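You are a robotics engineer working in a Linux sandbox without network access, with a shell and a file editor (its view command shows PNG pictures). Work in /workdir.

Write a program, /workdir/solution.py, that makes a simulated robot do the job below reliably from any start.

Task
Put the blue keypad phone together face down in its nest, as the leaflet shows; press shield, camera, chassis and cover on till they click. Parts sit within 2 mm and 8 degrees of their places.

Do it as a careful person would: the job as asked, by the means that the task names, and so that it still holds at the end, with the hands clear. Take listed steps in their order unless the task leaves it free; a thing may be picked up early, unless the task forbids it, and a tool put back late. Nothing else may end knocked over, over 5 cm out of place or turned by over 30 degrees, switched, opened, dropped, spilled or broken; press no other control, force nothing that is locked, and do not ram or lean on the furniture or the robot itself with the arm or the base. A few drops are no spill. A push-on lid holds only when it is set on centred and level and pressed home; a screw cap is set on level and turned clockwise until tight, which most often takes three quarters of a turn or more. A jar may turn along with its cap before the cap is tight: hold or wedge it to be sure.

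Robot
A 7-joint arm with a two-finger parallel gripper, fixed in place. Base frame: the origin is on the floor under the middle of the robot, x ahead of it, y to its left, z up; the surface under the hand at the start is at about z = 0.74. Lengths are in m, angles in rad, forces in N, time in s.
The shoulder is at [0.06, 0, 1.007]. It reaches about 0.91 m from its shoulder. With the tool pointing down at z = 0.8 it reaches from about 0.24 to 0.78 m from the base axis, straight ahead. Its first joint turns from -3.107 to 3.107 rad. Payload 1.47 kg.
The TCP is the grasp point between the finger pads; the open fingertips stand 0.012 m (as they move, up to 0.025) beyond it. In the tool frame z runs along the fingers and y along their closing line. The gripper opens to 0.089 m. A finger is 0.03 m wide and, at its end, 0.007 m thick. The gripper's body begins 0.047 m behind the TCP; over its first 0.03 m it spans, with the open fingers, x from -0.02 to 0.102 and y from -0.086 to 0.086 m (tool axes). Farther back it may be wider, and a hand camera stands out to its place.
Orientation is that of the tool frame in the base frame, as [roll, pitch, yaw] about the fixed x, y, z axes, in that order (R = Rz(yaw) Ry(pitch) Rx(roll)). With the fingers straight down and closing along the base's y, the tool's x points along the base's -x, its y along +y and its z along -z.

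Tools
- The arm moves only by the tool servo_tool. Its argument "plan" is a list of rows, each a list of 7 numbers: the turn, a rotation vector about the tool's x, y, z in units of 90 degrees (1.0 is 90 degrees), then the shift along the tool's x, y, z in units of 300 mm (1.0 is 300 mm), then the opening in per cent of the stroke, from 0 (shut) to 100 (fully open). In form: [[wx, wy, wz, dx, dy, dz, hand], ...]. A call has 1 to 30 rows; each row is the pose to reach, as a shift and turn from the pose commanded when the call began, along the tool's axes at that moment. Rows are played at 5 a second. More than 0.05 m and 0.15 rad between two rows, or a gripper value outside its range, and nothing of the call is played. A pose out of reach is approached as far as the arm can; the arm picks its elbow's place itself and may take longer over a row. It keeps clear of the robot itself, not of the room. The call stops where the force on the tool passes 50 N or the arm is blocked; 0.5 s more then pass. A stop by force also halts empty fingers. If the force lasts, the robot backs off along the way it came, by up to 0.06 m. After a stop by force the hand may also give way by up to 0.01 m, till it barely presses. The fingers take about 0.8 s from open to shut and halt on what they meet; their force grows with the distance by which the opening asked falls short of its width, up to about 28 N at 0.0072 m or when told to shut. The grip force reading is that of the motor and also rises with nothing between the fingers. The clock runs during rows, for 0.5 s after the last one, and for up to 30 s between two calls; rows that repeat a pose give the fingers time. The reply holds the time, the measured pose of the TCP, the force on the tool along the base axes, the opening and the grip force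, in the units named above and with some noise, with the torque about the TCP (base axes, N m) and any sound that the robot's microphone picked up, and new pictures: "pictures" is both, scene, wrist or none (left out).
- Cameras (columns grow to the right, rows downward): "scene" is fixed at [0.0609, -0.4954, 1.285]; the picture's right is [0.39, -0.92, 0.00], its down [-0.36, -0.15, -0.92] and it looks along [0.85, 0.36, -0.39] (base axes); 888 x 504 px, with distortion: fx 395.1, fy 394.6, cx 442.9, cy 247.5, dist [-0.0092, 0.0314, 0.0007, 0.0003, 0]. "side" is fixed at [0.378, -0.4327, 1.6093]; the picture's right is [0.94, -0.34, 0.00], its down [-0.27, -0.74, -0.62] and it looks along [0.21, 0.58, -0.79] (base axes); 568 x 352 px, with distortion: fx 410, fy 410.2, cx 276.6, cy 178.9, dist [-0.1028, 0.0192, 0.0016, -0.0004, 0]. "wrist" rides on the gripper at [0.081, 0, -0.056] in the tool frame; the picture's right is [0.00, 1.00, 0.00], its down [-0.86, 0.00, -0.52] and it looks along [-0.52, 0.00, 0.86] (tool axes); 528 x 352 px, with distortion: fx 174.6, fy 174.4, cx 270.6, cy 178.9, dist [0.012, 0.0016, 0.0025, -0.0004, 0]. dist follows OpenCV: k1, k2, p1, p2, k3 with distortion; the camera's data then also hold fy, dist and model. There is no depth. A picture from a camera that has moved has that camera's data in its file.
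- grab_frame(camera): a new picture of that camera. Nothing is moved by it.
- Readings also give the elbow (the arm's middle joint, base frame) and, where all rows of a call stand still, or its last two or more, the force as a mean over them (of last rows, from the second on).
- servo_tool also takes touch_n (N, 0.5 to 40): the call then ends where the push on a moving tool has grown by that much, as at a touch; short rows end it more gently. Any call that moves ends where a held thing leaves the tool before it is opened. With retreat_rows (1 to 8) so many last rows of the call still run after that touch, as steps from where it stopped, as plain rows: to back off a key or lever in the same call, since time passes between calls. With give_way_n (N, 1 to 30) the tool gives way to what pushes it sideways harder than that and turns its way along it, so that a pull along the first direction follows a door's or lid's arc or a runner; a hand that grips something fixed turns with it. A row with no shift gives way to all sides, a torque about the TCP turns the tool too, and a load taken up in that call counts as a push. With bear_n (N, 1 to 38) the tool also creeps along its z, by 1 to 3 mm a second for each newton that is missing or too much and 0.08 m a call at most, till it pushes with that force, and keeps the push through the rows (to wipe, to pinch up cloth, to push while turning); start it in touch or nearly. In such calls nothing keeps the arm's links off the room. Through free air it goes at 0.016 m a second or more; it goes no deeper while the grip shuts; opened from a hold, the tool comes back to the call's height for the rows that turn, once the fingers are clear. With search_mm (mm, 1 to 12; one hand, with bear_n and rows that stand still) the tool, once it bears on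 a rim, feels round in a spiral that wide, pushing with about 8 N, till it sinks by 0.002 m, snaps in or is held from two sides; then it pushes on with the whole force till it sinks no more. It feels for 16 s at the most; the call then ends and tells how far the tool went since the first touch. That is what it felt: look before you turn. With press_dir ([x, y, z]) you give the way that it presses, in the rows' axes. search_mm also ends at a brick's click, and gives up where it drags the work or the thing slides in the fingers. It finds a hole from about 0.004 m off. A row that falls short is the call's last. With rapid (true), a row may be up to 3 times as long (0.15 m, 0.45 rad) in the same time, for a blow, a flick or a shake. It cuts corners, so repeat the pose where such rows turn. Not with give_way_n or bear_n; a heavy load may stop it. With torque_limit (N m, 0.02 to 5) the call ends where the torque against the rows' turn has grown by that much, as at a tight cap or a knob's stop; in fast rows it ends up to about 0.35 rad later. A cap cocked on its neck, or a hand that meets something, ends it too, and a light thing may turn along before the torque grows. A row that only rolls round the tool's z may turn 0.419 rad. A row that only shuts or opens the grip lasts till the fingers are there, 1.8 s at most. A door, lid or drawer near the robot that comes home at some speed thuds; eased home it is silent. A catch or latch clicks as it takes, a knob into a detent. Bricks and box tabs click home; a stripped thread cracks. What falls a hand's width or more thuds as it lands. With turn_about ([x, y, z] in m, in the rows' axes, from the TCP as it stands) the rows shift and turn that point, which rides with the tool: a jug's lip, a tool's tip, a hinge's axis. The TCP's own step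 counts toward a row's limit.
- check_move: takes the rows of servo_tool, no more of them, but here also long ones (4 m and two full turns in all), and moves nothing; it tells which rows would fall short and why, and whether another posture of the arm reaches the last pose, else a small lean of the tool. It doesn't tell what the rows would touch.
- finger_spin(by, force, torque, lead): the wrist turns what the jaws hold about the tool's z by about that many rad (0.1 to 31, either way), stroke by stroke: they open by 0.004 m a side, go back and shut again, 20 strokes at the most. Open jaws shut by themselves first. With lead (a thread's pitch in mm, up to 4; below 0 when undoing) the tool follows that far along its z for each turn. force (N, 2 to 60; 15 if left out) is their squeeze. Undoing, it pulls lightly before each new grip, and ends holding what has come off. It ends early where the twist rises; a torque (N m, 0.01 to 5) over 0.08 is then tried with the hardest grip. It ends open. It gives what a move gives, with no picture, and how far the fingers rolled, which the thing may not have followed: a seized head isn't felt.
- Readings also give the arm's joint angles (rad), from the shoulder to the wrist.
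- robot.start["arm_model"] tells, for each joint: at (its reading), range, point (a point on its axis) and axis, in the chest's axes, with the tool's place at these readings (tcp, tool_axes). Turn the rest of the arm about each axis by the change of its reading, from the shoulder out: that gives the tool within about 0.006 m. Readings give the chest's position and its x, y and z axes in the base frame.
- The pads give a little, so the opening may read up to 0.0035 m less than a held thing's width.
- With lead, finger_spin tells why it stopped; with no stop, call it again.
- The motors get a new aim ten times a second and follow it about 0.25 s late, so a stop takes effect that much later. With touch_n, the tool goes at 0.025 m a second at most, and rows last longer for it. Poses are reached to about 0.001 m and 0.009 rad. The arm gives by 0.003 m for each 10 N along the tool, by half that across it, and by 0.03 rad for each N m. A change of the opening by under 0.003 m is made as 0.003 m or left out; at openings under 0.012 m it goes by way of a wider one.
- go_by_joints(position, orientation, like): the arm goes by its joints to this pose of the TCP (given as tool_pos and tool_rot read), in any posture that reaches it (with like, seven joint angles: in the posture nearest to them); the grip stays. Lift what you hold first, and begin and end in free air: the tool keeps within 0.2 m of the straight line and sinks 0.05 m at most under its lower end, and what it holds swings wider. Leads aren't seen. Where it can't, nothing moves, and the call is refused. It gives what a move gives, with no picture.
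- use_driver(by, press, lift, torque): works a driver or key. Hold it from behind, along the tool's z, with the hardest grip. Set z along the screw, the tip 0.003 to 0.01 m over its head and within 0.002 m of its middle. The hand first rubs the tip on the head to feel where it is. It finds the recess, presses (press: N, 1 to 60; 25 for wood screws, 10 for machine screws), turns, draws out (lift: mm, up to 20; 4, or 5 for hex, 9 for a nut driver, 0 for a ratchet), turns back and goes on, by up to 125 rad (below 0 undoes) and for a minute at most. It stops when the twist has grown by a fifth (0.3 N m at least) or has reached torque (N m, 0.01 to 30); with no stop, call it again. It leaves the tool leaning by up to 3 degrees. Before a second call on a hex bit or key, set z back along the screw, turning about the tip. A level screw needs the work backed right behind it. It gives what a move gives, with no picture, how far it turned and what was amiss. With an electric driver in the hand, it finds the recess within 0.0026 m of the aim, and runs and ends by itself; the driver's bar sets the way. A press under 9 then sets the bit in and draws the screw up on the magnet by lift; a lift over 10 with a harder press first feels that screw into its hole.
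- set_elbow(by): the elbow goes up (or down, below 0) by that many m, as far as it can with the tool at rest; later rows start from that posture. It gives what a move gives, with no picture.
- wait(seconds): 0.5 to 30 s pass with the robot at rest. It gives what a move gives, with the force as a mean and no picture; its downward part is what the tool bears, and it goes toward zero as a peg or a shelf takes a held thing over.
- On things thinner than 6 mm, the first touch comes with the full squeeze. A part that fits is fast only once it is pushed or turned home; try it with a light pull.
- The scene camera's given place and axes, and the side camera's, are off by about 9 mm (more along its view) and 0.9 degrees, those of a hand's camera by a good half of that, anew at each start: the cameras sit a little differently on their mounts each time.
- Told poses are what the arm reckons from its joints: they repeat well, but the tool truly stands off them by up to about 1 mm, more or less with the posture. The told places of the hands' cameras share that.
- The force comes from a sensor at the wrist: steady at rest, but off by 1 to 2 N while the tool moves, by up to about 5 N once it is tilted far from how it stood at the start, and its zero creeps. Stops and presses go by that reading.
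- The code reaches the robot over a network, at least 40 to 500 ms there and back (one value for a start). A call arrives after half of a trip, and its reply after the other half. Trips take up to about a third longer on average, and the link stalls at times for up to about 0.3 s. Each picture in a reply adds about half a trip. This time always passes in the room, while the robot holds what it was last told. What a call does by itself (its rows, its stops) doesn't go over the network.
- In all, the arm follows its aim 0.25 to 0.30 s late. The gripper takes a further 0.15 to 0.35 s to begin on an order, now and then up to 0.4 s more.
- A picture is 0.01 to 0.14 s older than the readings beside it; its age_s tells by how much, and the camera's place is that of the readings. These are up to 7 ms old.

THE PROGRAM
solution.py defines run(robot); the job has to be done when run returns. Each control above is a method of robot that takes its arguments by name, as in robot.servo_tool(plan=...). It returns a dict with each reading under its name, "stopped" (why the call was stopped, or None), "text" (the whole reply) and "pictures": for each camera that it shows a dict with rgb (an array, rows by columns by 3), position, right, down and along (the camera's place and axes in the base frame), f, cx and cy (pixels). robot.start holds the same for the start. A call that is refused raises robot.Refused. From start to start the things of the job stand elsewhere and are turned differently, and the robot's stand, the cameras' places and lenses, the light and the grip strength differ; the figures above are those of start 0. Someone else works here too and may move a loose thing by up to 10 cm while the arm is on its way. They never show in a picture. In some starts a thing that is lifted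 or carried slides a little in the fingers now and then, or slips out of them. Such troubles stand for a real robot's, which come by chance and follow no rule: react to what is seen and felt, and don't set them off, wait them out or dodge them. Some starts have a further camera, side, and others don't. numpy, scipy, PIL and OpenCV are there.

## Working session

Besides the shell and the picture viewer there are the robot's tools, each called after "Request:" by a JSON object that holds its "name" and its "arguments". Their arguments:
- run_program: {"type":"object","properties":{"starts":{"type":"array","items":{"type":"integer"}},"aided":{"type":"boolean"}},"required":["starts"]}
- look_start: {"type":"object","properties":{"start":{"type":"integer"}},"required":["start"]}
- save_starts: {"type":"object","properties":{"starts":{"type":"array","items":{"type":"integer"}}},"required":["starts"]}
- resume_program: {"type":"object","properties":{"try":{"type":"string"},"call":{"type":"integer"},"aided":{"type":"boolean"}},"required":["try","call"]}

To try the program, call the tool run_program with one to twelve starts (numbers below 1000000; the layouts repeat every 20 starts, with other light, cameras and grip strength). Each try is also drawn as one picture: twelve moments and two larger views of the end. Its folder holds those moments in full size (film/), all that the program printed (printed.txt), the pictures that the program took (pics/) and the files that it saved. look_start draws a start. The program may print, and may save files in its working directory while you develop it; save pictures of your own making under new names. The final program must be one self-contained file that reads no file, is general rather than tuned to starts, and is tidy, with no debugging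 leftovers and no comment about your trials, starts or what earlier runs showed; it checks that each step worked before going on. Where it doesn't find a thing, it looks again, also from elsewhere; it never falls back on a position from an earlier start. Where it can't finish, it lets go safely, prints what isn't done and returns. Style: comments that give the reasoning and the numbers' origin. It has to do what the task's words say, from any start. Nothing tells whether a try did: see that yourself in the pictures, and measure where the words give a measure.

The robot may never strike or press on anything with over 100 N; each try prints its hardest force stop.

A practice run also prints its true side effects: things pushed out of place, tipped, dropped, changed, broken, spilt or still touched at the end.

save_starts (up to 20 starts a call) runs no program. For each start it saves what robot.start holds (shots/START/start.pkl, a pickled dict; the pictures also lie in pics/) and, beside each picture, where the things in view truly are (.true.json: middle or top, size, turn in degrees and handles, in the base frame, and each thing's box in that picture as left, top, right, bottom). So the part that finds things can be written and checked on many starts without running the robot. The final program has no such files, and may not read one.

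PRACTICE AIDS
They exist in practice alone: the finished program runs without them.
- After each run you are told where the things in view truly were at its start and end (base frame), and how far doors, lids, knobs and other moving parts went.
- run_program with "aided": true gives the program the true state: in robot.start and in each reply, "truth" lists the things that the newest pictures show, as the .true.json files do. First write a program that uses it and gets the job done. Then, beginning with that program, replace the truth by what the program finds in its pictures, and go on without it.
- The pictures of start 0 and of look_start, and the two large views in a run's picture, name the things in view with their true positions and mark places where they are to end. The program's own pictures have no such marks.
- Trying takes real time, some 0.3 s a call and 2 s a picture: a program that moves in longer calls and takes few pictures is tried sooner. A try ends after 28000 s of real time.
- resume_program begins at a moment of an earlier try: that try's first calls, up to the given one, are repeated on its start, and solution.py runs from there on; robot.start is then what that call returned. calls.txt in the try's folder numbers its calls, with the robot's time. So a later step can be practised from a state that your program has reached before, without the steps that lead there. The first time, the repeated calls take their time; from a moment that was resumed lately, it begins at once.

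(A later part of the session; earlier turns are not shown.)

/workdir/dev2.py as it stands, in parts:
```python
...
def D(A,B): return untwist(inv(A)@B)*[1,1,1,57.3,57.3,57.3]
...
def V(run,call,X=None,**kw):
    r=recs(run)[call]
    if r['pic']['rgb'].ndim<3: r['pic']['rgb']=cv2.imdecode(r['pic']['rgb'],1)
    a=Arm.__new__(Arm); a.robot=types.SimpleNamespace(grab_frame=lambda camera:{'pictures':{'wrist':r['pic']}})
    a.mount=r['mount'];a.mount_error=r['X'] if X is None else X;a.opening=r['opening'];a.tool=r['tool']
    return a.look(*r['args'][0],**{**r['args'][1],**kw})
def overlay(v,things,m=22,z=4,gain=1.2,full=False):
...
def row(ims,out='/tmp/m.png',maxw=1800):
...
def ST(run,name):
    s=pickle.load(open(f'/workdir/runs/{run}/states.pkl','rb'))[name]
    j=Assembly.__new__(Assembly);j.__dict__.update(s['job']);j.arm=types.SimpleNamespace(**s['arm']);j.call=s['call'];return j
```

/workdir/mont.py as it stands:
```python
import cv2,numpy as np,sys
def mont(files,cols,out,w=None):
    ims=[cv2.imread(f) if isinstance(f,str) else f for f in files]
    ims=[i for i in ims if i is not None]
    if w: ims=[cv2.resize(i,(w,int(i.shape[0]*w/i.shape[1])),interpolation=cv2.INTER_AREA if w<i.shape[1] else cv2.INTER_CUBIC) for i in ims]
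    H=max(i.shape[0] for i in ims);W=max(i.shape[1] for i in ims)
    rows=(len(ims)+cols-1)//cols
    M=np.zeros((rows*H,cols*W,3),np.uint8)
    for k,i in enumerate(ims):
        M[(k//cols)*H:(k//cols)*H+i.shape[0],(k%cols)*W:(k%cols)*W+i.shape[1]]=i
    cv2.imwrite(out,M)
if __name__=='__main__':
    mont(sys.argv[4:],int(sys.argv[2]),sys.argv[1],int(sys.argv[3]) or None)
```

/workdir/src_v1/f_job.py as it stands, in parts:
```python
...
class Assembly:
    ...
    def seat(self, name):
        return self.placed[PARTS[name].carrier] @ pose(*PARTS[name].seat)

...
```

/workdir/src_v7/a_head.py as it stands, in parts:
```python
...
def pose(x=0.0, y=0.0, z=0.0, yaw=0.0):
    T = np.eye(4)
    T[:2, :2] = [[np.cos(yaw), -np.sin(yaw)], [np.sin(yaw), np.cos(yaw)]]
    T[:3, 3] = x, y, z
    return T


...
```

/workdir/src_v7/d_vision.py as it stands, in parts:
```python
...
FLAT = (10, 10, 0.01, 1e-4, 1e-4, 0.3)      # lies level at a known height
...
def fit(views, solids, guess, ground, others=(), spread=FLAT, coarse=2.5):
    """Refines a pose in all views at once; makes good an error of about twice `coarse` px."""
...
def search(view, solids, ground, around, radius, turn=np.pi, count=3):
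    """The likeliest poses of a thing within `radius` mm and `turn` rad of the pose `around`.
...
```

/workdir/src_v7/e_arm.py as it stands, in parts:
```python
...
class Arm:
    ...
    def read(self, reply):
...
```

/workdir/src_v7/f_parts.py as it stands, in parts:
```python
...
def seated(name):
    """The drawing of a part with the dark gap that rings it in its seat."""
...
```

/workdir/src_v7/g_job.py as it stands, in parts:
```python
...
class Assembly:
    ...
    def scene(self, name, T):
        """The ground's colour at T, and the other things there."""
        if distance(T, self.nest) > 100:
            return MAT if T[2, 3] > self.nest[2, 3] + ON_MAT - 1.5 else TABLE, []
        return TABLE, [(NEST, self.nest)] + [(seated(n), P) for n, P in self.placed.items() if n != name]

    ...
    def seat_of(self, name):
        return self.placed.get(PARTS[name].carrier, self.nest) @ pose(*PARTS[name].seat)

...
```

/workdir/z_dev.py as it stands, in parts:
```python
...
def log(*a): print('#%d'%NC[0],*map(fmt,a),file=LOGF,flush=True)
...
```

```bash
cd /workdir && for s in 110 111 112 113 114 115 116 117 118 119; do echo == $s; awk '/recheck menu pad/{p=1} /INSTALL board/{p=0} p' runs/047_start$s/log.txt | grep  "carrier\|score\|RESULT\|recheck" | cut -c1-120 | head -4; done; cat dev2.py
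```

```text
== 110
#201 ## recheck menu pad
#203   score 0.94 [-0.4  -0.04  0.   -0.   -0.    0.66]
#203   carrier 0.55 0.08 [-0.13 -1.37  0.9 ]
#203   RESULT 0.94 [-0.41  1.6  -0.45] 1.77 TRUE [633, -53] yaw -90.0 tilt 0 z [754, 758]
== 111
#196 ## recheck menu pad
#198   score 0.96 [-0.15 -0.03  0.    0.    0.    0.15]
#198   carrier 0.56 0.08 [-0.2  -1.43  0.51]
#198   RESULT 0.96 [ 0.16  1.47 -0.51] 1.65 TRUE [633, -53] yaw -90.0 tilt 0 z [754, 758]
== 112
#199 ## recheck menu pad
#201   score 0.84 [-0.32  0.81 -0.    0.   -0.    0.73]
#201   carrier 0.58 0.09 [-0.12 -1.11  0.58]
#201   RESULT 0.84 [-0.22  1.64 -0.03] 1.65 TRUE [415, 552] yaw -45.0 tilt 0 z [754, 758]
== 113
#198 ## recheck menu pad
#200   score 0.80 [ 0.34  0.5   0.    0.   -0.    0.28]
#200   carrier 0.53 0.07 [ 0.13 -0.41 -0.04]
#200   RESULT 0.80 [-0.04  0.66  0.22] 0.74 TRUE [633, -4] yaw -90.0 tilt 0 z [754, 758]
== 114
#196 ## recheck menu pad
#198   score 0.94 [ 0.16  0.27  0.    0.    0.   -0.71]
#198   carrier 0.59 0.08 [-0.16 -0.81  0.28]
#198   RESULT 0.94 [ 0.25  1.05 -1.03] 1.43 TRUE [633, -3] yaw -90.0 tilt 0 z [754, 758]
== 115
#194 ## recheck menu pad
#196   score 0.94 [-0.63  0.46  0.    0.    0.    0.16]
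#196   carrier 0.56 0.08 [-0.18  0.01  0.18]
#196   RESULT 0.94 [-0.03  0.48 -0.13] 0.53 TRUE [521, 446] yaw -45.0 tilt 0 z [754, 758]
== 116
#170 ## recheck menu pad
#172   score 0.90 [-0.28 -0.3   0.   -0.   -0.   -0.01]
#172   carrier 0.64 0.09 [-0.04 -0.97 -0.99]
#172   RESULT 0.90 [0.05 0.94 0.91] 1.28 TRUE [450, 517] yaw -45.0 tilt 0 z [754, 758]
== 117
#209 ## recheck menu pad
#211   score 0.94 [ 0.27 -0.31  0.   -0.   -0.    0.35]
#211   carrier 0.46 0.08 [ 0.13 -0.9   1.21]
#211   RESULT 0.94 [-0.28  0.7  -0.91] 1.03 TRUE [521, 446] yaw -45.0 tilt 0 z [754, 758]
== 118
#195 ## recheck menu pad
#197   score 0.94 [-0.04  0.3   0.   -0.    0.    0.18]
#197   carrier 0.69 0.09 [-0.2  -0.23 -0.1 ]
#197   RESULT 0.94 [0.39 0.43 0.21] 0.50 TRUE [634, 47] yaw -90.0 tilt 0 z [754, 758]
== 119
#195 ## recheck menu pad
#197   score 0.85 [-0.51  0.97  0.    0.   -0.    0.55]
#197   carrier 0.55 0.07 [-0.04 -0.02  0.19]
#197   RESULT 0.85 [-0.36  0.61  0.34] 0.74 TRUE [485, 552] yaw -45.0 tilt 0 z [754, 758]
import pickle,glob,sys,time,types
for f in sorted(glob.glob('/workdir/src/[a-y]_*.py')): exec(open(f).read())
from mont import mont
np.set_printoptions(linewidth=200,suppress=True,precision=2,legacy='1.25')
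def P(a): return '[%.2f %.2f %.2f %.2f°]'%(*a[:3,3],np.degrees(yaw_of(a)))
def D(A,B): return untwist(inv(A)@B)*[1,1,1,57.3,57.3,57.3]
_c={}
def recs(run):
    if run not in _c: _c[run]={r['call']:r for r in pickle.load(open((glob.glob(f'/workdir/runs/{run}/views.pkl')+glob.glob(f'/workdir/runs/{run}*/views.pkl'))[0],'rb'))}
    return _c[run]
def V(run,call,X=None,**kw):
    r=recs(run)[call]
    if r['pic']['rgb'].ndim<3: r['pic']['rgb']=cv2.imdecode(r['pic']['rgb'],1)
    a=Arm.__new__(Arm); a.robot=types.SimpleNamespace(grab_frame=lambda camera:{'pictures':{'wrist':r['pic']}})
    a.mount=r['mount'];a.mount_error=r['X'] if X is None else X;a.opening=r['opening'];a.tool=r['tool']
    return a.look(*r['args'][0],**{**r['args'][1],**kw})
def overlay(v,things,m=22,z=4,gain=1.2,full=False):
    uv=v.project(things[0][1],corners_of(things[0][0]));h,w=v.clear.shape
    u0,v0=np.clip(uv.min(0)-m,0,(w,h)).astype(int);u1,v1=np.clip(uv.max(0)+m,0,(w,h)).astype(int)
    if full: u0,v0,u1,v1=0,0,w,h
    fine,_=draw(v,things,(u0,v0,u1,v1))
    im=cv2.resize(v.rgb[v0:v1,u0:u1],None,fx=FINE,fy=FINE,interpolation=cv2.INTER_CUBIC)
    im=(255*np.clip(im/255*gain,0,1)**0.65).astype(np.uint8)[:,:,::-1].copy()
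    e=(fine!=np.roll(fine,1,0))|(fine!=np.roll(fine,1,1));im[e]=im[e]//2+np.array((127,0,127),np.uint8)
    c=cv2.resize(v.clear[v0:v1,u0:u1],None,fx=FINE,fy=FINE,interpolation=cv2.INTER_NEAREST);im[(c!=np.roll(c,1,0))|(c!=np.roll(c,1,1))]=(0,255,255)
    return im if z==FINE else cv2.resize(im,None,fx=z/FINE,fy=z/FINE,interpolation=cv2.INTER_AREA)
def gridded(v,T,size,scale=0.15,step=10,gain=1.2,gam=0.6):
    w,h=(int(round(s/scale)) for s in size)
    tp=np.array([[scale,0,-scale*(w-1)/2],[0,-scale,scale*(h-1)/2],[0,0,0],[0,0,1]])
    H=v.K@(inv(v.camera)@T)[:3]@tp
    im=cv2.warpPerspective(v.rgb,H,(w,h),flags=cv2.INTER_CUBIC|cv2.WARP_INVERSE_MAP)
    im=np.clip(255*np.clip(im/255*gain,0,1)**gam,0,255).astype(np.uint8)[:,:,::-1].copy()
    if step:
      for x in np.arange(-200,200,step):
        for y in np.arange(-200,200,step):
            u,vv=int(round((w-1)/2+x/scale)),int(round((h-1)/2-y/scale))
            if 0<=u<w and 0<=vv<h: cv2.drawMarker(im,(u,vv),(255,0,255) if x or y else (0,255,255),cv2.MARKER_CROSS,5 if x and y else 11)
    return im
def row(ims,out='/tmp/m.png',maxw=1800):
    rows=[[]];x=0
    for i in ims:
        if x+i.shape[1]>maxw and rows[-1]: rows.append([]);x=0
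        rows[-1].append(i);x+=i.shape[1]+4
    R=[]
    for r in rows:
        H=max(i.shape[0] for i in r);R.append(np.hstack([cv2.copyMakeBorder(i,0,H-i.shape[0]+4,0,4,0) for i in r]))
    W=max(r.shape[1] for r in R)
    cv2.imwrite(out,np.vstack([cv2.copyMakeBorder(r,0,0,0,W-r.shape[1],0) for r in R]))
def tag(im,t): 
    im=im.copy();cv2.putText(im,t,(3,14),0,0.5,(0,0,0),3);cv2.putText(im,t,(3,14),0,0.5,(0,255,0),1);return im
def log(*a): print(*[P(x) if isinstance(x,np.ndarray) and x.shape==(4,4) else (round(x,2) if isinstance(x,float) else x) for x in a])
def show(*a): pass
def truth(n): return ''
def ST(run,name):
    s=pickle.load(open(f'/workdir/runs/{run}/states.pkl','rb'))[name]
    j=Assembly.__new__(Assembly);j.__dict__.update(s['job']);j.arm=types.SimpleNamespace(**s['arm']);j.call=s['call'];return j
```

```bash
cd /workdir && ls runs/047_start110 | head -80; python - <<'E'
import cv2,numpy as np,glob
fs=sorted(glob.glob('runs/047_start110/ov_*menu-pad_f*'))
print(fs)
ims=[cv2.imread(f) for f in fs]
h=max(i.shape[0] for i in ims);w=max(i.shape[1] for i in ims)
ims=[cv2.copyMakeBorder(i,0,h-i.shape[0],0,w-i.shape[1],0) for i in ims]
while len(ims)%2: ims.append(ims[0]*0)
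cv2.imwrite('v/a.png',np.vstack([np.hstack(ims[k:k+2]) for k in range(0,len(ims),2)]))
E
```

```text
calls.txt
film
film.png
log.txt
ov_042_shell_a0.jpg
ov_044_shell_b0.jpg
ov_049_shell_c0.jpg
ov_062_shell_f0.jpg
ov_072_menu-pad_a0.jpg
ov_074_menu-pad_b0.jpg
ov_079_menu-pad_c0.jpg
ov_090_menu-pad_f0.jpg
ov_100_number-pad_a0.jpg
ov_102_number-pad_b0.jpg
ov_107_number-pad_c0.jpg
ov_120_number-pad_f0.jpg
ov_128_number-pad_f0.jpg
ov_132_earpiece_a0.jpg
ov_134_earpiece_b0.jpg
ov_140_earpiece_c0.jpg
ov_155_earpiece_f0.jpg
ov_163_earpiece_f0.jpg
ov_167_screen_a0.jpg
ov_169_screen_b0.jpg
ov_174_screen_c0.jpg
ov_186_screen_f0.jpg
ov_195_screen_f0.jpg
ov_203_menu-pad_f0.jpg
ov_205_menu-pad_a0.jpg
ov_207_menu-pad_f0.jpg
ov_220_menu-pad_f0.jpg
ov_228_menu-pad_f0.jpg
ov_230_number-pad_f0.jpg
ov_232_earpiece_f0.jpg
ov_236_board_a0.jpg
ov_238_board_b0.jpg
ov_244_board_c0.jpg
ov_254_board_f0.jpg
ov_270_camera_a0.jpg
ov_272_camera_b0.jpg
ov_277_camera_c0.jpg
ov_299_camera_f0.jpg
ov_308_camera_f0.jpg
ov_312_shield_a0.jpg
ov_314_shield_b0.jpg
ov_318_shield_c0.jpg
ov_329_shield_f0.jpg
ov_345_shield_f0.jpg
ov_349_motor_a0.jpg
ov_351_motor_b0.jpg
ov_358_motor_c0.jpg
ov_366_motor_f0.jpg
ov_375_motor_f0.jpg
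ov_385_motor_f0.jpg
ov_389_torch_a0.jpg
ov_391_torch_b0.jpg
ov_395_torch_c0.jpg
ov_410_torch_f0.jpg
ov_419_torch_f0.jpg
ov_423_SIM_a0.jpg
ov_425_SIM_b0.jpg
ov_430_SIM_c0.jpg
ov_438_SIM_f0.jpg
ov_446_SIM_f0.jpg
ov_450_speaker_a0.jpg
ov_452_speaker_b0.jpg
ov_458_speaker_c0.jpg
ov_468_speaker_f0.jpg
ov_477_speaker_f0.jpg
ov_485_speaker_f0.jpg
ov_487_motor_f0.jpg
ov_489_motor_a0.jpg
ov_491_motor_f0.jpg
ov_499_motor_f0.jpg
ov_501_torch_f0.jpg
ov_503_SIM_f0.jpg
ov_507_chassis_a0.jpg
ov_509_chassis_b0.jpg
ov_514_chassis_c0.jpg
ov_538_chassis_f0.jpg
['runs/047_start110/ov_090_menu-pad_f0.jpg', 'runs/047_start110/ov_203_menu-pad_f0.jpg', 'runs/047_start110/ov_207_menu-pad_f0.jpg', 'runs/047_start110/ov_220_menu-pad_f0.jpg', 'runs/047_start110/ov_228_menu-pad_f0.jpg']
```

```bash
cd /workdir && cat > t22.py <<'E'
exec(open('dev2.py').read())
run='047_start110'
j=ST(run,'board')
ims=[]
for c in (203,228):
    v=V(run,c)
    ims.append(overlay(v,[(seated('shell'),j.placed['shell'])],z=2,full=True))
row(ims,'v/b.png',1100)
E
python t22.py
```

```text
(no output)
```

View /workdir/v/a.png

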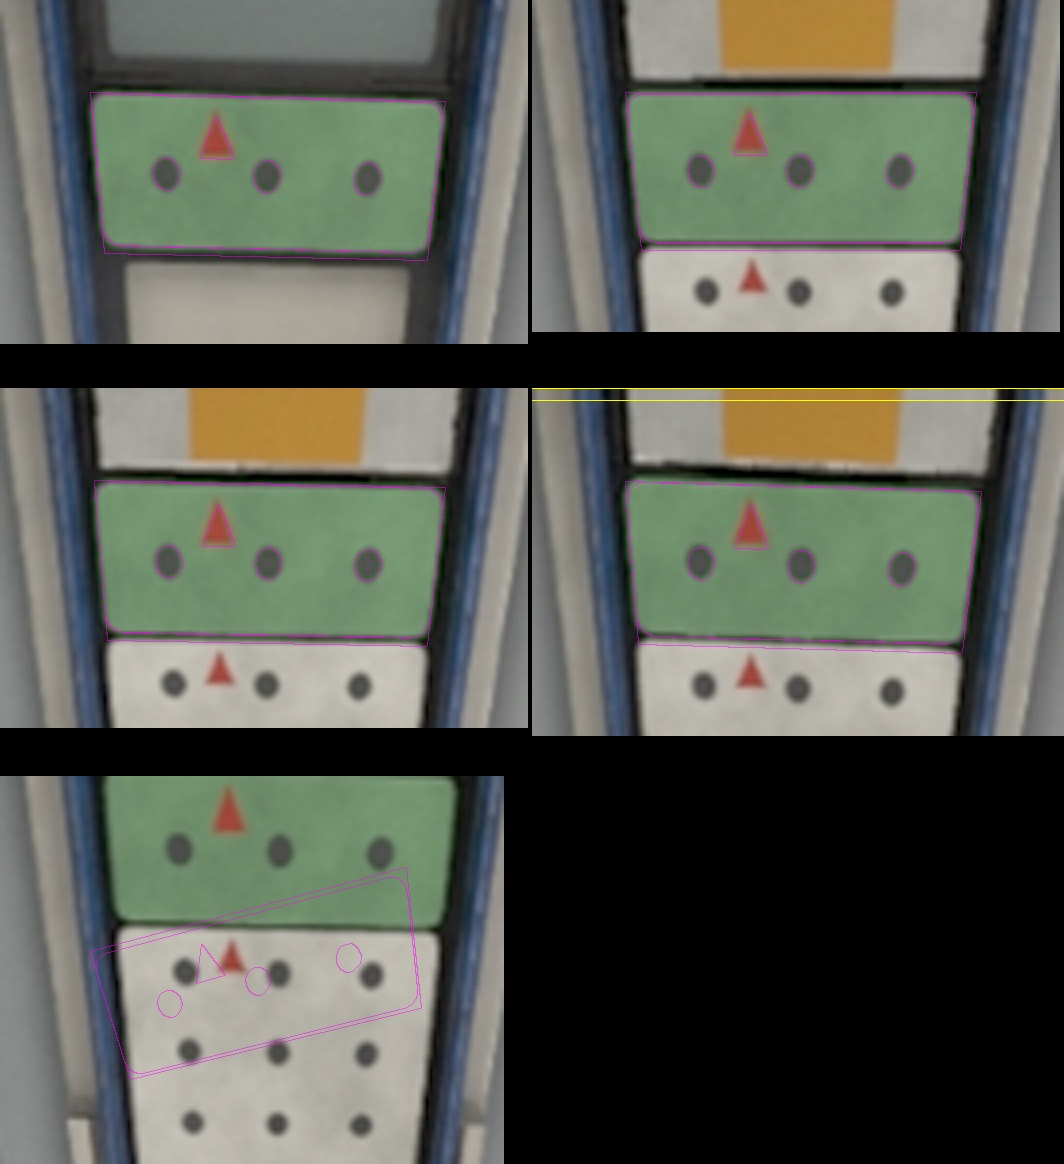

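View /workdir/v/b.png

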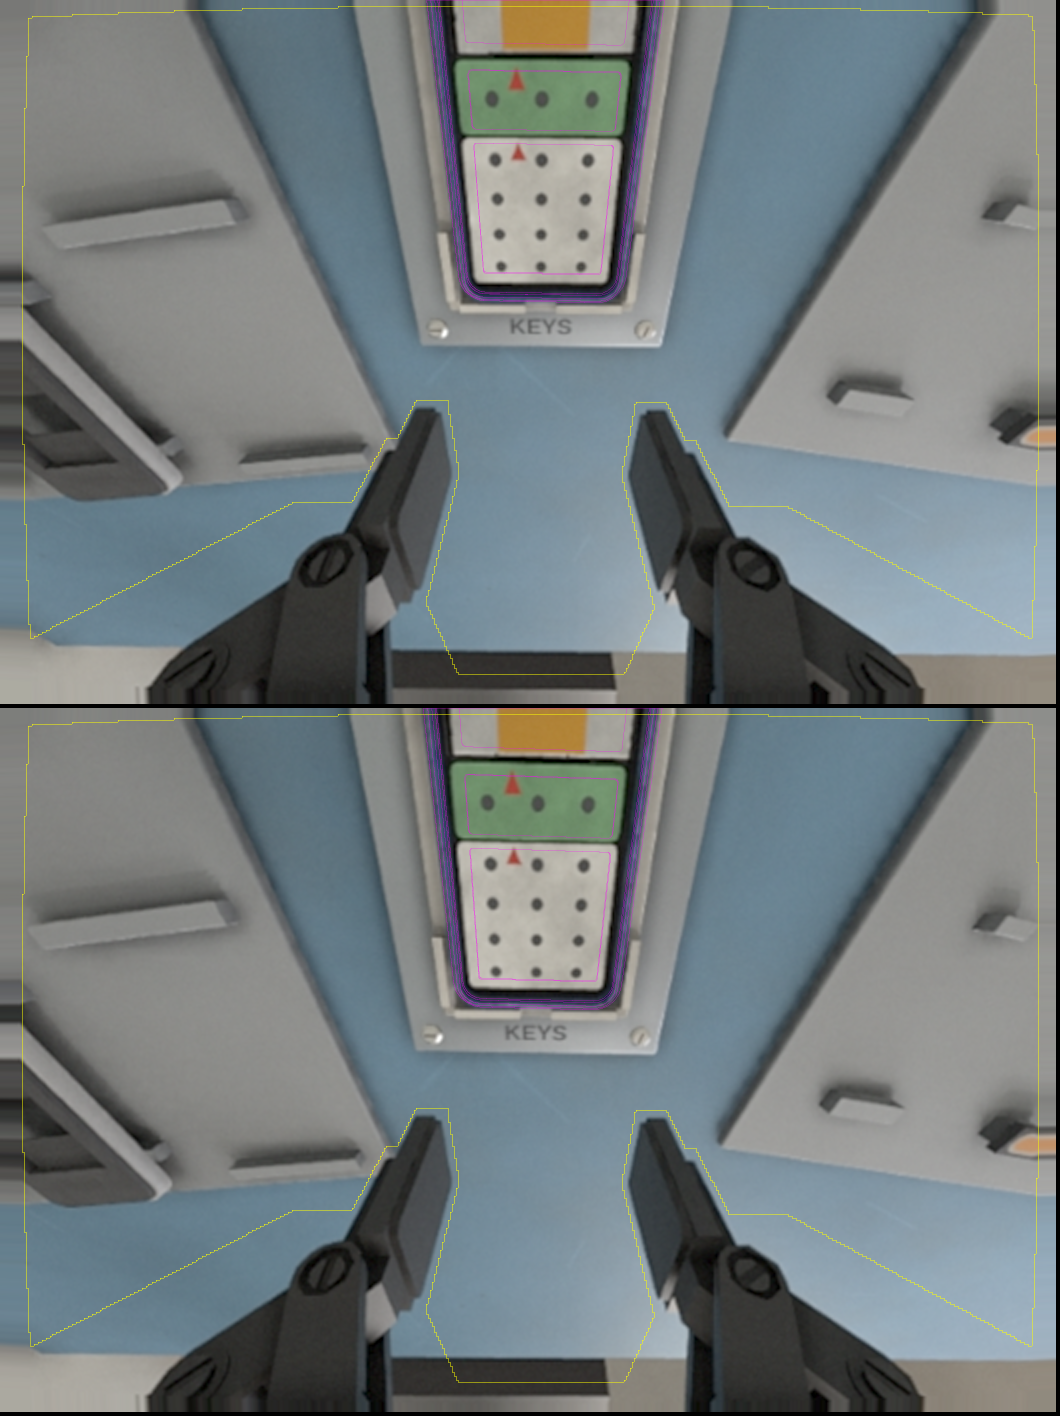

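```bash
cd /workdir && cat > t22.py <<'E'
exec(open('dev2.py').read())
run='047_start110'
j=ST(run,'menu pad');print(j.call,list(j.placed))
name='menu pad';j.seat=j.seat_of(name)
solids=seated(name)
ims=[]
for c in (203,207,220,228):
    v=V(run,c)
    for dy in (0,-0.7,-1.4,-2,1.4,2):
        T=j.seat@pose(0,dy)
        g,o=j.scene(name,T)
        out=[]
        for coarse in (1.5,2.5,4):
            f=fit([v],solids,T,g,o,FLAT,coarse)
            out+=[round(f.score,2),D(j.seat,f.pose)[[0,1,5]]]
        print(c,dy,*out)
E
python t22.py; grep -h "carrier\|INSTALL\|recheck" runs/047_start11[0-3]/log.txt | awk '/INSTALL/{n=$4} /recheck/{n="re-"$4} /carrier/{print n,$3,$4}' | sort | awk '{a[$1]=a[$1]" "$2"/"$3} END{for(k in a)print k,a[k]}' | cut -c1-200
```

```text
203 ['shell', 'number pad', 'earpiece', 'screen']
203 0 0.94 [-0.5   0.28  0.35] 0.95 [-0.51  0.35  0.39] 0.95 [-0.5   0.34  0.4 ]
203 -0.7 0.89 [-0.49  0.1   0.52] 0.94 [-0.52  0.26  0.47] 0.95 [-0.52  0.33  0.43]
203 -1.4 0.49 [-0.58 -2.34  0.77] 0.94 [-0.5   0.27  0.44] 0.94 [-0.51  0.29  0.49]
203 -2 0.57 [-0.68 -4.42  0.35] 0.94 [-0.49  0.25  0.47] 0.94 [-0.51  0.29  0.45]
203 1.4 0.91 [-0.51  0.62  0.61] 0.91 [-0.51  0.61  0.6 ] 0.91 [-0.5   0.61  0.38]
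203 2 0.54 [-0.41  1.75  2.58] 0.58 [-0.42  1.67  3.19] 0.51 [-0.37  2.07  3.46]
207 0 0.92 [-0.66  0.31  0.06] 0.93 [-0.66  0.4  -0.02] 0.93 [-0.66  0.43 -0.16]
207 -0.7 0.89 [-0.68  0.12 -0.2 ] 0.93 [-0.66  0.39 -0.08] 0.92 [-0.66  0.35 -0.08]
207 -1.4 0.49 [-1.02 -2.55  0.12] 0.93 [-0.66  0.36 -0.03] 0.93 [-0.66  0.38 -0.07]
207 -2 0.54 [-1.2  -4.2   1.47] 0.92 [-0.66  0.33  0.02] 0.93 [-0.66  0.38 -0.07]
207 1.4 0.88 [-0.67  0.73 -0.09] 0.84 [-0.69  0.81 -0.54] 0.66 [-0.75  1.37 -2.34]
207 2 0.56 [-0.77  1.63 -1.66] 0.5 [-0.78  1.83 -0.62] 0.45 [-0.88  2.23 -1.37]
220 0 0.81 [-0.47  0.67 -0.01] 0.79 [-0.46  0.82 -0.01] 0.8 [-0.46  0.78  0.02]
220 -0.7 0.81 [-0.45  0.47 -0.04] 0.79 [-0.46  0.83 -0.01] 0.8 [-0.46  0.81 -0.  ]
220 -1.4 0.48 [-0.49 -0.58  0.28] 0.81 [-0.46  0.75  0.08] 0.8 [-0.46  0.81  0.01]
220 -2 0.49 [-0.51 -2.14  3.08] 0.81 [-0.47  0.71  0.04] 0.78 [-0.46  0.86  0.  ]
220 1.4 0.71 [-0.46  1.04 -0.39] 0.59 [-0.45  1.56 -2.4 ] 0.39 [-0.21  4.49 -5.96]
220 2 0.47 [-0.44  2.55 -4.32] 0.45 [-0.45  3.07 -5.88] 0.4 [-0.29  3.8  -5.07]
228 0 0.78 [-0.78  0.83 -0.12] 0.75 [-0.79  0.95 -0.2 ] 0.75 [-0.79  0.96 -0.21]
228 -0.7 0.79 [-0.76  0.6   0.01] 0.75 [-0.79  0.97 -0.19] 0.74 [-0.78  0.97 -0.38]
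228 -1.4 0.61 [-0.84 -0.14  0.05] 0.79 [-0.79  0.85 -0.05] 0.74 [-0.78  0.95 -0.4 ]
228 -2 0.43 [-1.06 -1.57  3.85] 0.79 [-0.78  0.79 -0.06] 0.75 [-0.77  0.94 -0.2 ]
228 1.4 0.67 [-0.81  1.12 -1.12] 0.37 [-1.43  3.87 -8.13] 0.29 [ -2.     7.22 -15.24]
228 2 0.41 [-1.24  3.2  -6.48] 0.36 [-1.36  3.94 -7.23] 0.32 [ -1.91   8.08 -16.34]
re-number  0.43/0.12 0.50/0.07 0.51/0.06 0.53/0.08
camera  0.64/0.96 0.66/1.00 0.67/0.97 0.70/1.00 0.71/0.97 0.72/0.97 0.72/1.00 0.73/0.97 0.73/0.97 0.73/1.00
battery  0.60/0.48 0.61/0.25 0.63/0.51 0.64/0.28 0.64/0.48 0.67/0.26 0.69/0.73 0.69/1.00
screen  0.52/0.26 0.56/0.27 0.56/0.28 0.58/0.26 0.58/0.28 0.59/0.25 0.61/0.28 0.62/0.24 0.68/0.63 0.69/0.61 0.69/0.62 0.71/0.64
menu  0.47/0.13 0.50/0.08 0.51/0.08 0.52/0.08 0.52/0.09 0.53/0.07 0.54/0.09 0.56/0.08 0.58/0.23 0.58/0.24 0.59/0.08 0.59/0.31 0.62/0.27 0.63/0.26 0.63/0.32 0.64/0.28 0.65/0.34 0.68/0.38
board  0.81/0.38 0.86/0.32 0.86/0.32 0.92/0.32
re-SIM  0.54/0.22 0.55/0.23 0.57/0.25 0.59/0.26
earpiece  0.61/0.70 0.62/0.75 0.63/0.69 0.64/0.69 0.64/0.69 0.65/0.75 0.66/0.69 0.66/0.76 0.69/0.69 0.70/0.75 0.71/0.69
re-motor  0.42/0.22 0.47/0.22 0.51/0.23 0.56/0.24
motor  0.43/0.23 0.47/0.22 0.56/0.31 0.57/0.30 0.62/0.31 0.64/0.31 0.65/0.29 0.67/0.33 0.68/0.30 0.69/0.33 0.69/0.33 0.71/0.32
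speaker  0.43/0.24 0.44/0.23 0.47/0.22 0.51/0.25 0.56/0.24 0.56/0.26 0.57/0.24 0.57/0.27 0.58/0.21 0.58/0.29 0.60/0.26
SIM  0.53/0.25 0.57/0.26 0.57/0.27 0.58/0.30 0.59/0.25 0.72/0.33 0.73/0.32 0.73/0.36 0.75/0.34
shield  0.73/0.66 0.73/0.84 0.74/0.63 0.74/0.64 0.74/0.78 0.75/0.60 0.75/0.62 0.76/0.78 0.76/0.80
number  0.50/0.09 0.51/0.09 0.54/0.08 0.56/0.11 0.57/0.20 0.58/0.10 0.58/0.19 0.59/0.10 0.59/0.21 0.61/0.24
re-menu  0.53/0.07 0.55/0.08 0.56/0.08 0.58/0.09
torch  0.40/0.27 0.40/0.28 0.40/0.29 0.52/0.28 0.54/0.29 0.59/0.30 0.63/0.34 0.66/0.34 0.68/0.33
re-torch  0.33/0.21 0.39/0.21 0.44/0.23 0.52/0.24
cover  0.55/0.76 0.58/0.75 0.60/0.72 0.61/0.75 0.68/0.71
chassis  0.81/0.31 0.85/0.27 0.89/0.27 0.93/0.28
re-earpiece  0.45/0.38 0.53/0.32 0.57/0.33 0.60/0.32
```

```bash
cd /workdir && cat > t23.py <<'E'
import re,glob,numpy as np,sys
from collections import defaultdict
np.set_printoptions(precision=2,suppress=True,linewidth=200)
A=defaultdict(list)
for d in sorted(sum([glob.glob(f'runs/{a}*') for a in sys.argv[1:]],[])):
    L=open(d+'/log.txt').read().split('\n')
    for i,l in enumerate(L):
        m=re.search(r'INSTALL (.*) t=',l)
        if m: n=m.group(1)
        m=re.search(r'## recheck (.*)',l)
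        if m: n='re '+m.group(1)
        m=re.search(r'carrier (\S+) (\S+) \[(.*)\]',l)
        if m:
            r=re.search(r'RESULT \S+ \[(.*?)\]',L[i+1])
            A[n,'after' if r else 'before'].append([float(m.group(1)),float(m.group(2)),*map(float,m.group(3).split()),*(map(float,r.group(1).split()) if r else (0,0,0))])
for k,a in A.items():
    a=np.array(a);print('%-24s'%' '.join(k),len(a),a[:,:2].mean(0),'carrier',a[:,2:5].mean(0),a[:,2:5].std(0),*(('res',a[:,5:].mean(0),a[:,5:].std(0)) if k[1]=='after' else ()))
E
python t23.py 047 038
```

```text
menu pad before          20 [0.66 0.35] carrier [-0. -0. -0.] [0.01 0.01 0.01]
menu pad after           32 [0.6  0.21] carrier [-0.03 -0.32  0.16] [0.07 0.46 0.3 ] res [-0.22  0.05  0.48] [0.64 2.49 2.32]
number pad before        20 [0.63 0.3 ] carrier [-0.02 -0.1   0.02] [0.02 0.09 0.05]
number pad after         24 [0.6  0.17] carrier [ 0.02 -0.01  0.09] [0.12 0.18 0.26] res [-0.19 -0.39 -0.27] [0.22 0.24 0.38]
earpiece before          20 [0.69 0.74] carrier [0.05 0.05 0.03] [0.08 0.08 0.11]
earpiece after           29 [0.68 0.69] carrier [0.04 0.11 0.  ] [0.09 0.14 0.13] res [-0.13  0.48  0.11] [0.23 0.26 0.84]
screen before            20 [0.72 0.64] carrier [ 0.01  0.12 -0.04] [0.07 0.16 0.13]
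screen after             37 [0.62 0.27] carrier [ 0.18 -0.25 -0.07] [0.24 0.58 0.24] res [-0.25  0.32  0.24] [0.34 0.64 0.32]
re menu pad after        20 [0.58 0.08] carrier [-0.05 -0.62  0.27] [0.16 0.45 0.48] res [-0.13  0.91 -0.04] [0.23 0.39 0.52]
re number pad after      20 [0.54 0.08] carrier [-0.11 -0.57  0.36] [0.12 0.39 0.4 ] res [-0.2   0.19 -0.34] [0.27 0.37 0.51]
re earpiece after        20 [0.58 0.33] carrier [ 0.28 -0.08 -0.09] [0.24 0.29 0.24] res [-0.49  0.29 -0.2 ] [0.35 0.42 1.  ]
camera before            20 [0.72 1.  ] carrier [-0.   -0.01  0.  ] [0.03 0.05 0.06]
camera after             26 [0.72 0.97] carrier [-0.01  0.   -0.  ] [0.02 0.03 0.07] res [ 0.02 -0.53  0.44] [0.15 0.27 0.6 ]
shield before            20 [0.74 0.87] carrier [ 0.02  0.01 -0.  ] [0.03 0.05 0.07]
shield after             21 [0.74 0.72] carrier [ 0.04  0.   -0.11] [0.05 0.06 0.17] res [ 0.01 -0.13  0.02] [0.16 0.21 0.73]
motor before             20 [0.69 0.33] carrier [ 0.02 -0.01 -0.08] [0.03 0.07 0.15]
motor after              24 [0.66 0.31] carrier [ 0.04  0.   -0.1 ] [0.09 0.07 0.24] res [ 0.33  0.04 -0.  ] [0.51 0.3  0.24]
torch before             20 [0.66 0.33] carrier [-0.02 -0.03 -0.06] [0.05 0.08 0.14]
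torch after              23 [0.64 0.31] carrier [-0.   -0.04 -0.12] [0.04 0.09 0.27] res [ 0.01 -0.27 -0.05] [0.36 0.33 0.7 ]
SIM before               20 [0.75 0.35] carrier [ 0.05  0.   -0.16] [0.02 0.01 0.16]
SIM after                21 [0.56 0.28] carrier [ 0.23  0.15 -0.25] [0.17 0.17 0.37] res [ 0.12 -0.08 -0.33] [0.2  0.3  0.48]
speaker before           20 [0.56 0.28] carrier [ 0.19  0.15 -0.2 ] [0.17 0.19 0.42]
speaker after            24 [0.56 0.24] carrier [ 0.25 -0.01 -0.31] [0.2  0.32 0.37] res [ 0.05  0.14 -0.05] [0.36 0.43 0.59]
re motor after           20 [0.54 0.24] carrier [ 0.16 -0.02  0.01] [0.19 0.17 0.47] res [ 0.48 -0.23  0.01] [0.56 0.31 0.56]
re torch after           20 [0.52 0.23] carrier [-0.04  0.06  0.11] [0.13 0.19 0.32] res [ 0.14 -0.51 -0.12] [0.26 0.24 0.78]
re SIM after             20 [0.58 0.25] carrier [ 0.2   0.21 -0.3 ] [0.16 0.14 0.32] res [ 0.18 -0.02 -0.16] [0.21 0.34 0.39]
battery before           19 [0.64 0.6 ] carrier [-0.    0.03  0.01] [0.02 0.07 0.02]
battery after            21 [0.66 0.4 ] carrier [-0.02  0.02 -0.04] [0.05 0.02 0.08] res [-0.11 -0.07 -0.  ] [0.22 0.22 0.38]
board before             10 [0.87 0.33] carrier [ 0.03 -0.05 -0.07] [0.09 0.38 0.15]
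chassis before           10 [0.88 0.28] carrier [ 0.02  0.47 -0.02] [0.24 0.38 0.32]
cover before             14 [0.61 0.74] carrier [-0.06 -0.05 -0.08] [0.06 0.04 0.07]
```

```bash
cd /workdir && cat >> t23.py <<'E'
print()
for k,a in A.items():
    a=np.array(a)
    if k[1]=='after' and any(s in k[0] for s in ('pad','screen','ear')):
        r=a[:,6]+a[:,3];print(k,np.sort(r),'\n     old',np.sort(a[:,6]))
E
python t23.py 047 038 | tail -16
```

```text
     old [-13.57  -0.14  -0.03   0.04   0.05   0.05   0.07   0.08   0.08   0.1    0.13   0.15   0.16   0.18   0.23   0.28   0.28   0.35   0.41   0.43   0.57   0.6    0.62   0.63   0.97   1.09   1.17   1.26
   1.26   1.27   1.36   1.51]
('number pad', 'after') [-0.84 -0.83 -0.67 -0.64 -0.59 -0.58 -0.57 -0.56 -0.55 -0.49 -0.45 -0.4  -0.31 -0.3  -0.29 -0.27 -0.26 -0.24 -0.22 -0.19 -0.17 -0.15 -0.06  0.17] 
     old [-0.8  -0.73 -0.73 -0.72 -0.67 -0.64 -0.6  -0.59 -0.55 -0.39 -0.35 -0.33 -0.33 -0.31 -0.3  -0.27 -0.26 -0.24 -0.2  -0.15 -0.15 -0.08  0.03  0.03]
('earpiece', 'after') [0.02 0.15 0.18 0.22 0.31 0.31 0.36 0.38 0.38 0.44 0.46 0.48 0.49 0.54 0.55 0.59 0.61 0.64 0.68 0.73 0.8  0.81 0.82 0.9  0.91 0.95 1.1  1.15 1.19] 
     old [0.08 0.12 0.17 0.2  0.21 0.23 0.25 0.27 0.3  0.32 0.32 0.34 0.34 0.38 0.38 0.43 0.5  0.53 0.57 0.59 0.64 0.66 0.76 0.78 0.79 0.8  0.9  0.91 1.1 ]
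('screen', 'after') [-0.64 -0.36 -0.32 -0.3  -0.28 -0.27 -0.27 -0.2  -0.19 -0.19 -0.15 -0.1  -0.09 -0.02  0.    0.06  0.06  0.08  0.09  0.11  0.11  0.12  0.14  0.16  0.21  0.25  0.27  0.27  0.27  0.28  0.31  0.32  0.35
  0.43  0.54  0.71  0.91] 
     old [-0.82 -0.73 -0.68 -0.66 -0.41 -0.41 -0.36 -0.31 -0.3  -0.29 -0.28 -0.1  -0.07 -0.02  0.14  0.28  0.29  0.33  0.42  0.5   0.53  0.53  0.58  0.7   0.7   0.74  0.76  0.78  0.79  0.87  0.88  0.94  1.09
  1.18  1.28  1.45  1.55]
('re menu pad', 'after') [-0.2  -0.03  0.04  0.12  0.16  0.18  0.2   0.23  0.24  0.24  0.25  0.28  0.44  0.44  0.49  0.53  0.55  0.56  0.59  0.61] 
     old [0.18 0.43 0.48 0.59 0.61 0.66 0.7  0.74 0.8  0.83 0.85 0.91 0.94 1.05 1.11 1.11 1.47 1.52 1.6  1.64]
('re number pad', 'after') [-1.19 -1.09 -0.69 -0.59 -0.59 -0.56 -0.51 -0.39 -0.36 -0.3  -0.28 -0.25 -0.24 -0.21 -0.19 -0.15 -0.13 -0.1   0.1   0.12] 
     old [-0.46 -0.21 -0.17 -0.16 -0.11 -0.08 -0.04 -0.03  0.02  0.06  0.25  0.25  0.29  0.35  0.41  0.41  0.44  0.68  0.92  0.95]
('re earpiece', 'after') [-0.3  -0.26 -0.13 -0.11 -0.05 -0.04  0.03  0.09  0.1   0.21  0.24  0.26  0.28  0.35  0.41  0.47  0.52  0.58  0.74  0.75] 
     old [-0.75 -0.36 -0.11 -0.11 -0.09  0.03  0.06  0.13  0.19  0.44  0.49  0.49  0.51  0.51  0.56  0.68  0.69  0.74  0.74  0.94]
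```

```bash
cd /workdir && awk '/INSTALL motor/{p=1} /INSTALL chassis/{p=0} p' runs/047_start110/log.txt | grep -v "TEXT\|edge\|in grip\|located\|gripped\| grip " | cut -c1-150 | sed -n '4,100p'; echo; awk '/INSTALL camera/{p=1} /INSTALL shield/{p=0} p' runs/047_start119/log.txt | grep -v "edge\|in grip\|located\|gripped\| grip " | cut -c1-150 | tail -32
```

```text
#349 == motor 0.78 [577.48 -356.67 752.32 -98.55°] TRUE [578, -357] yaw -100.0 tilt 0 z [753, 757]
#361   hover [ 0.2   0.16  7.88 -0.  ] [0.  0.2 0.1]
#361   before release [685.38 -36.77 766.40 -89.61°] 9.50 19.80
#366   score 0.89 [-1.29  0.57 -0.   -0.    0.    0.  ]
#366   whole 0.62 0.37 [0.22 0.05 0.16] in nest [ 0.99 -0.16 -0.18]
#366   carrier 0.68 0.30 [ 0.03 -0.05 -0.24]
#366   RESULT 0.89 [-1.6   0.55  0.09] 1.60 TRUE [686, -35] yaw -87.0 tilt 12 z [759, 765]
#371   PAT 1.06 -0.21 [-0.1  0.1  1.6]
#371   !! rub [-0.86 -2.55  0.  ] -0.09
#375   score 0.88 [ 1.32  0.74  0.   -0.    0.    0.  ]
#375   whole 0.56 0.37 [ 0.46  0.62 -0.16] in nest [ 1.45  0.46 -0.34]
#375   carrier 0.57 0.30 [-0.02 -0.02 -0.04]
#375   RESULT 0.88 [ 0.96  0.1  -0.04] 0.96 TRUE [686, -39] yaw -89.0 tilt 0 z [759, 763]
#382   PAT -0.24 -0.21 [-0.8  0.4  2.5]
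#385   score 0.93 [ 0.79  0.02  0.   -0.    0.    0.  ]
#385   whole 0.57 0.37 [-0.14  0.13 -0.06] in nest [ 1.31  0.6  -0.4 ]
#385   carrier 0.56 0.31 [-0.04  0.04  0.2 ]
#385   RESULT 0.93 [ 1.09 -0.14 -0.18] 1.10 TRUE [686, -39] yaw -89.0 tilt 0 z [759, 763]
#385 #### INSTALL torch t=720 cpu=76 ['joint angles: [0.393, 0.745, -0.398, 1.492, 0.325, 0.969, 1.47]'] [-0.45 -0.18  0.66 -0.    0.   -0.02]
#387   whole 0.42 0.35 [-0.42  0.04  0.15] in nest [ 0.89  0.64 -0.25]
#387   carrier 0.40 0.29 [-0.03 -0.19 -0.03]
#389 == torch 0.82 [586.37 -304.88 752.32 -99.55°] TRUE [587, -306] yaw -100.0 tilt 0 z [753, 758]
#405   hover [-0.2  -0.09  7.6   0.  ] [0.  0.1 0.2]
#405   before release [686.05 -67.28 766.14 -89.47°] 8.10 22.00
#410   score 0.97 [ 0.97 -0.21  0.   -0.   -0.   -0.34]
#410   whole 0.52 0.36 [0.32 0.21 0.17] in nest [ 1.21  0.86 -0.09]
#410   carrier 0.40 0.27 [-0.01 -0.19 -0.27]
#410   RESULT 0.97 [ 0.79 -0.47 -0.51] 0.82 TRUE [686, -69] yaw -90.0 tilt 0 z [759, 764]
#416   PAT -0.27 -0.23 [-0.1 -0.1  2.1]
#419   score 0.97 [ 0.79 -0.39  0.   -0.   -0.   -1.09]
#419   whole 0.48 0.36 [0.11 0.41 0.07] in nest [ 1.32  1.26 -0.01]
#419   carrier 0.40 0.28 [-0.   -0.16 -0.27]
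#419   RESULT 0.97 [ 0.73 -0.82 -1.16] 0.92 TRUE [686, -69] yaw -90.0 tilt 0 z [759, 764]
#419 #### INSTALL SIM t=790 cpu=80 ['joint angles: [-0.394, 0.794, 0.197, 1.358, -0.164, 1.005, -1.747]'] [-0.71  0.33  0.36  0.01  0.23  0.14]
#421   whole 0.63 0.32 [-0.45 -0.64 -0.03] in nest [ 0.87  0.62 -0.04]
#421   carrier 0.72 0.33 [ 0.1   0.02 -0.49]
#423 == SIM 0.82 [506.90 -335.21 752.32 -100.19°] TRUE [507, -336] yaw -100.0 tilt 0 z [753, 754]
#433   hover [-0.08  0.13  6.57 -0.02] [-0.1  0.1  0.3]
#433   before release [629.75 -52.45 765.09 -89.89°] 24.90 17.90
#438   score 0.82 [-0.65 -0.34  0.    0.    0.   -1.18]
#438   whole 0.58 0.31 [-0.77 -0.21  0.01] in nest [ 0.1   0.41 -0.03]
#438   carrier 0.59 0.25 [ 0.24  0.39 -0.43]
#438   RESULT 0.82 [-0.02 -0.5  -1.25] 0.77 TRUE [630, -53] yaw -90.0 tilt 0 z [759, 760]
#443   PAT -0.37 -0.24 [-0.6  0.3  2.1]
#446   score 0.76 [ 0.03 -0.34  0.    0.   -0.   -0.33]
#446   whole 0.54 0.32 [-0.26 -0.32  0.  ] in nest [-0.16  0.09 -0.02]
#446   carrier 0.57 0.26 [ 0.71  0.69 -0.47]
#446   RESULT 0.76 [-0.17 -0.32 -0.3 ] 0.39 TRUE [630, -53] yaw -90.0 tilt 0 z [759, 760]
#446 #### INSTALL speaker t=845 cpu=85 ['joint angles: [-0.042, 0.274, -0.072, 2.189, 0.03, 0.681, -0.136]'] [ 0.39  0.4  -0.72  0.03 -0.09  0.06]
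#448   whole 0.56 0.31 [ 0.27 -0.02  0.36] in nest [0.11 0.07 0.33]
#448   carrier 0.56 0.26 [ 0.65  0.75 -0.76]
#450 == speaker 0.90 [519.79 -264.13 752.32 -100.19°] TRUE [520, -265] yaw -100.0 tilt 0 z [753, 757]
#463   hover [-0.12 -0.01  6.63  0.04] [-0.1  0.3  0.1]
#463   before release [592.59 -52.61 765.18 -89.48°] 22.10 18.20
#468   score 0.90 [-0.63  0.47  0.    0.    0.   -0.51]
#468   whole 0.57 0.31 [-0.4  -0.06 -0.35] in nest [-0.29  0.01 -0.02]
#468   carrier 0.44 0.23 [ 0.39 -0.7  -0.72]
#468   RESULT 0.90 [ 0.1   1.28 -0.92] 1.45 TRUE [594, -53] yaw -91.0 tilt 0 z [759, 764]
#473   PAT 0.01 -0.24 [-0.8  0.5  2.6]
#473   !! rub [-2.27  0.14  0.  ] 0.92
#477   score 0.88 [ 0.27  0.43  0.    0.   -0.   -0.81]
#477   whole 0.57 0.31 [ 0.29 -0.12  0.31] in nest [-0.   -0.11  0.29]
#477   carrier 0.43 0.24 [ 0.69 -1.04 -0.75]
#477   RESULT 0.88 [-0.26  0.56 -1.12] 0.77 TRUE [593, -53] yaw -90.0 tilt 0 z [759, 764]
#482   PAT -0.04 -0.24 [-0.2  0.4  2.1]
#485   score 0.88 [-0.16  0.86  0.    0.   -0.   -0.58]
#485   whole 0.58 0.30 [0.03 0.31 0.2 ] in nest [0.03 0.2  0.48]
#485   carrier 0.47 0.22 [ 0.77 -0.54 -1.06]
#485   RESULT 0.88 [-0.28  1.08  0.29] 1.14 TRUE [593, -53] yaw -90.0 tilt 0 z [759, 764]
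#485 ## recheck motor
#487   score 0.89 [ 2.86  0.81  0.   -0.   -0.    0.  ]
#487   whole 0.40 0.37 [ 0.42  0.22 -0.08] in nest [0.44 0.43 0.4 ]
#487   carrier 0.42 0.22 [ 0.65 -0.48 -1.13]
#487   RESULT 0.89 [2.37 0.58 0.08] 2.38 TRUE [687, -39] yaw -89.0 tilt 0 z [759, 763]
#487   !! recheck failed motor
#487 #### INSTALL motor t=925 cpu=93 ['joint angles: [0.304, 0.719, -0.271, 1.503, 0.216, 0.955, 1.513]'] [-0.08  0.2   0.66 -0.29  0.12 -0.36]
#489 == motor 0.72 [686.37 -38.13 758.50 -88.76°] TRUE [687, -39] yaw -89.0 tilt 0 z [759, 763]
#491   score 0.89 [2.41 0.65 0.   0.   0.   0.  ]
#491   whole 0.45 0.37 [ 0.4   0.38 -0.37] in nest [0.84 0.81 0.04]
#491   carrier 0.47 0.22 [ 0.39  0.21 -0.62]
#491   RESULT 0.89 [ 0.8  -0.18  0.99] 0.89 TRUE [687, -39] yaw -89.0 tilt 0 z [759, 763]
#496   PAT -0.40 -0.24 [-0.4  0.3  2.2]
#499   score 0.90 [ 1.12 -1.22  0.    0.    0.    0.  ]
#499   whole 0.48 0.38 [ 0.84 -0.58 -0.48] in nest [ 1.68  0.23 -0.45]
#499   carrier 0.43 0.23 [ 0.02  0.05 -0.14]
#499   RESULT 0.90 [ 0.78 -0.39 -0.14] 0.79 TRUE [685, -39] yaw -89.0 tilt 0 z [759, 763]
#499 ## recheck torch
#501   score 0.98 [-0.1  -0.24  0.    0.    0.   -0.05]
#501   whole 0.49 0.34 [-0.62  0.08 -0.27] in nest [ 1.06  0.32 -0.71]
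#501   carrier 0.33 0.21 [-0.1  -0.19  0.54]
#501   RESULT 0.98 [ 0.31 -0.26  0.21] 0.32 TRUE [686, -69] yaw -90.0 tilt 0 z [759, 764]
#501 ## recheck SIM
#503   score 0.85 [-0.64 -0.31  0.    0.    0.   -0.36]
#503   whole 0.64 0.32 [-1.   -0.38  0.92] in nest [ 0.05 -0.05  0.2 ]
#503   carrier 0.55 0.23 [ 0.36  0.39 -0.65]
#503   RESULT 0.85 [-0.04 -0.33 -0.63] 0.46 TRUE [630, -53] yaw -90.0 tilt 0 z [759, 760]

#231 #### INSTALL camera t=460 cpu=54 ['joint angles: [0.969, 0.922, -0.084, 1.173, 0.077, 1.051, 1.656]'] [ 0. -0.  0.  0. -0.  0.]
#233   whole 0.72 1.00 [ 0.04 -0.21 -0.1 ] in nest [ 0.31 -0.15 -0.25]
#233   carrier 0.76 1.00 [ 0.01 -0.13  0.05]
#235 == camera 0.82 [552.68 369.63 753.34 -46.71°] TRUE [552, 370] yaw -45.0 tilt 0 z [753, 758]
#245   hover [0.15 0.09 6.68 0.01] [-0.5  0.1  0. ]
#245   before release [522.88 589.20 766.18 -44.53°] 9.30 18.90
#250   score 0.66 [-0.1  -0.99 -0.   -0.    0.   -0.18]
#250   whole 0.70 1.00 [-0.09 -0.56  0.09] in nest [ 0.22 -0.71 -0.16]
#250   carrier 0.75 0.98 [ 0.01 -0.01  0.01]
#250   RESULT 0.66 [ 0.04 -0.56 -0.23] 0.57 TRUE [522, 589] yaw -48.0 tilt 0 z [761, 765]
#255   PAT 0.94 -0.20 [-0.4 -0.3  2. ]
#256   press 8 -0.80 [-0.2 -0.5  7.2]
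#257   press 13 -1.10 [-1.8 -0.7 12.1]
#258   press 18 -1.20 [-4.3 -3.6 17.8]
#259   press 23 -1.20 [-3.4 -2.9 22.2]
#260   press 28 -1.20 [-4.  -4.2 27.2]
#261   press 33 -1.20 [-4.4 -4.9 32.7]
#262   press 38 -1.20 [-5.5 -6.6 37.6]
#262   CLICK False
#263    TEXT ['heard: snap']
```

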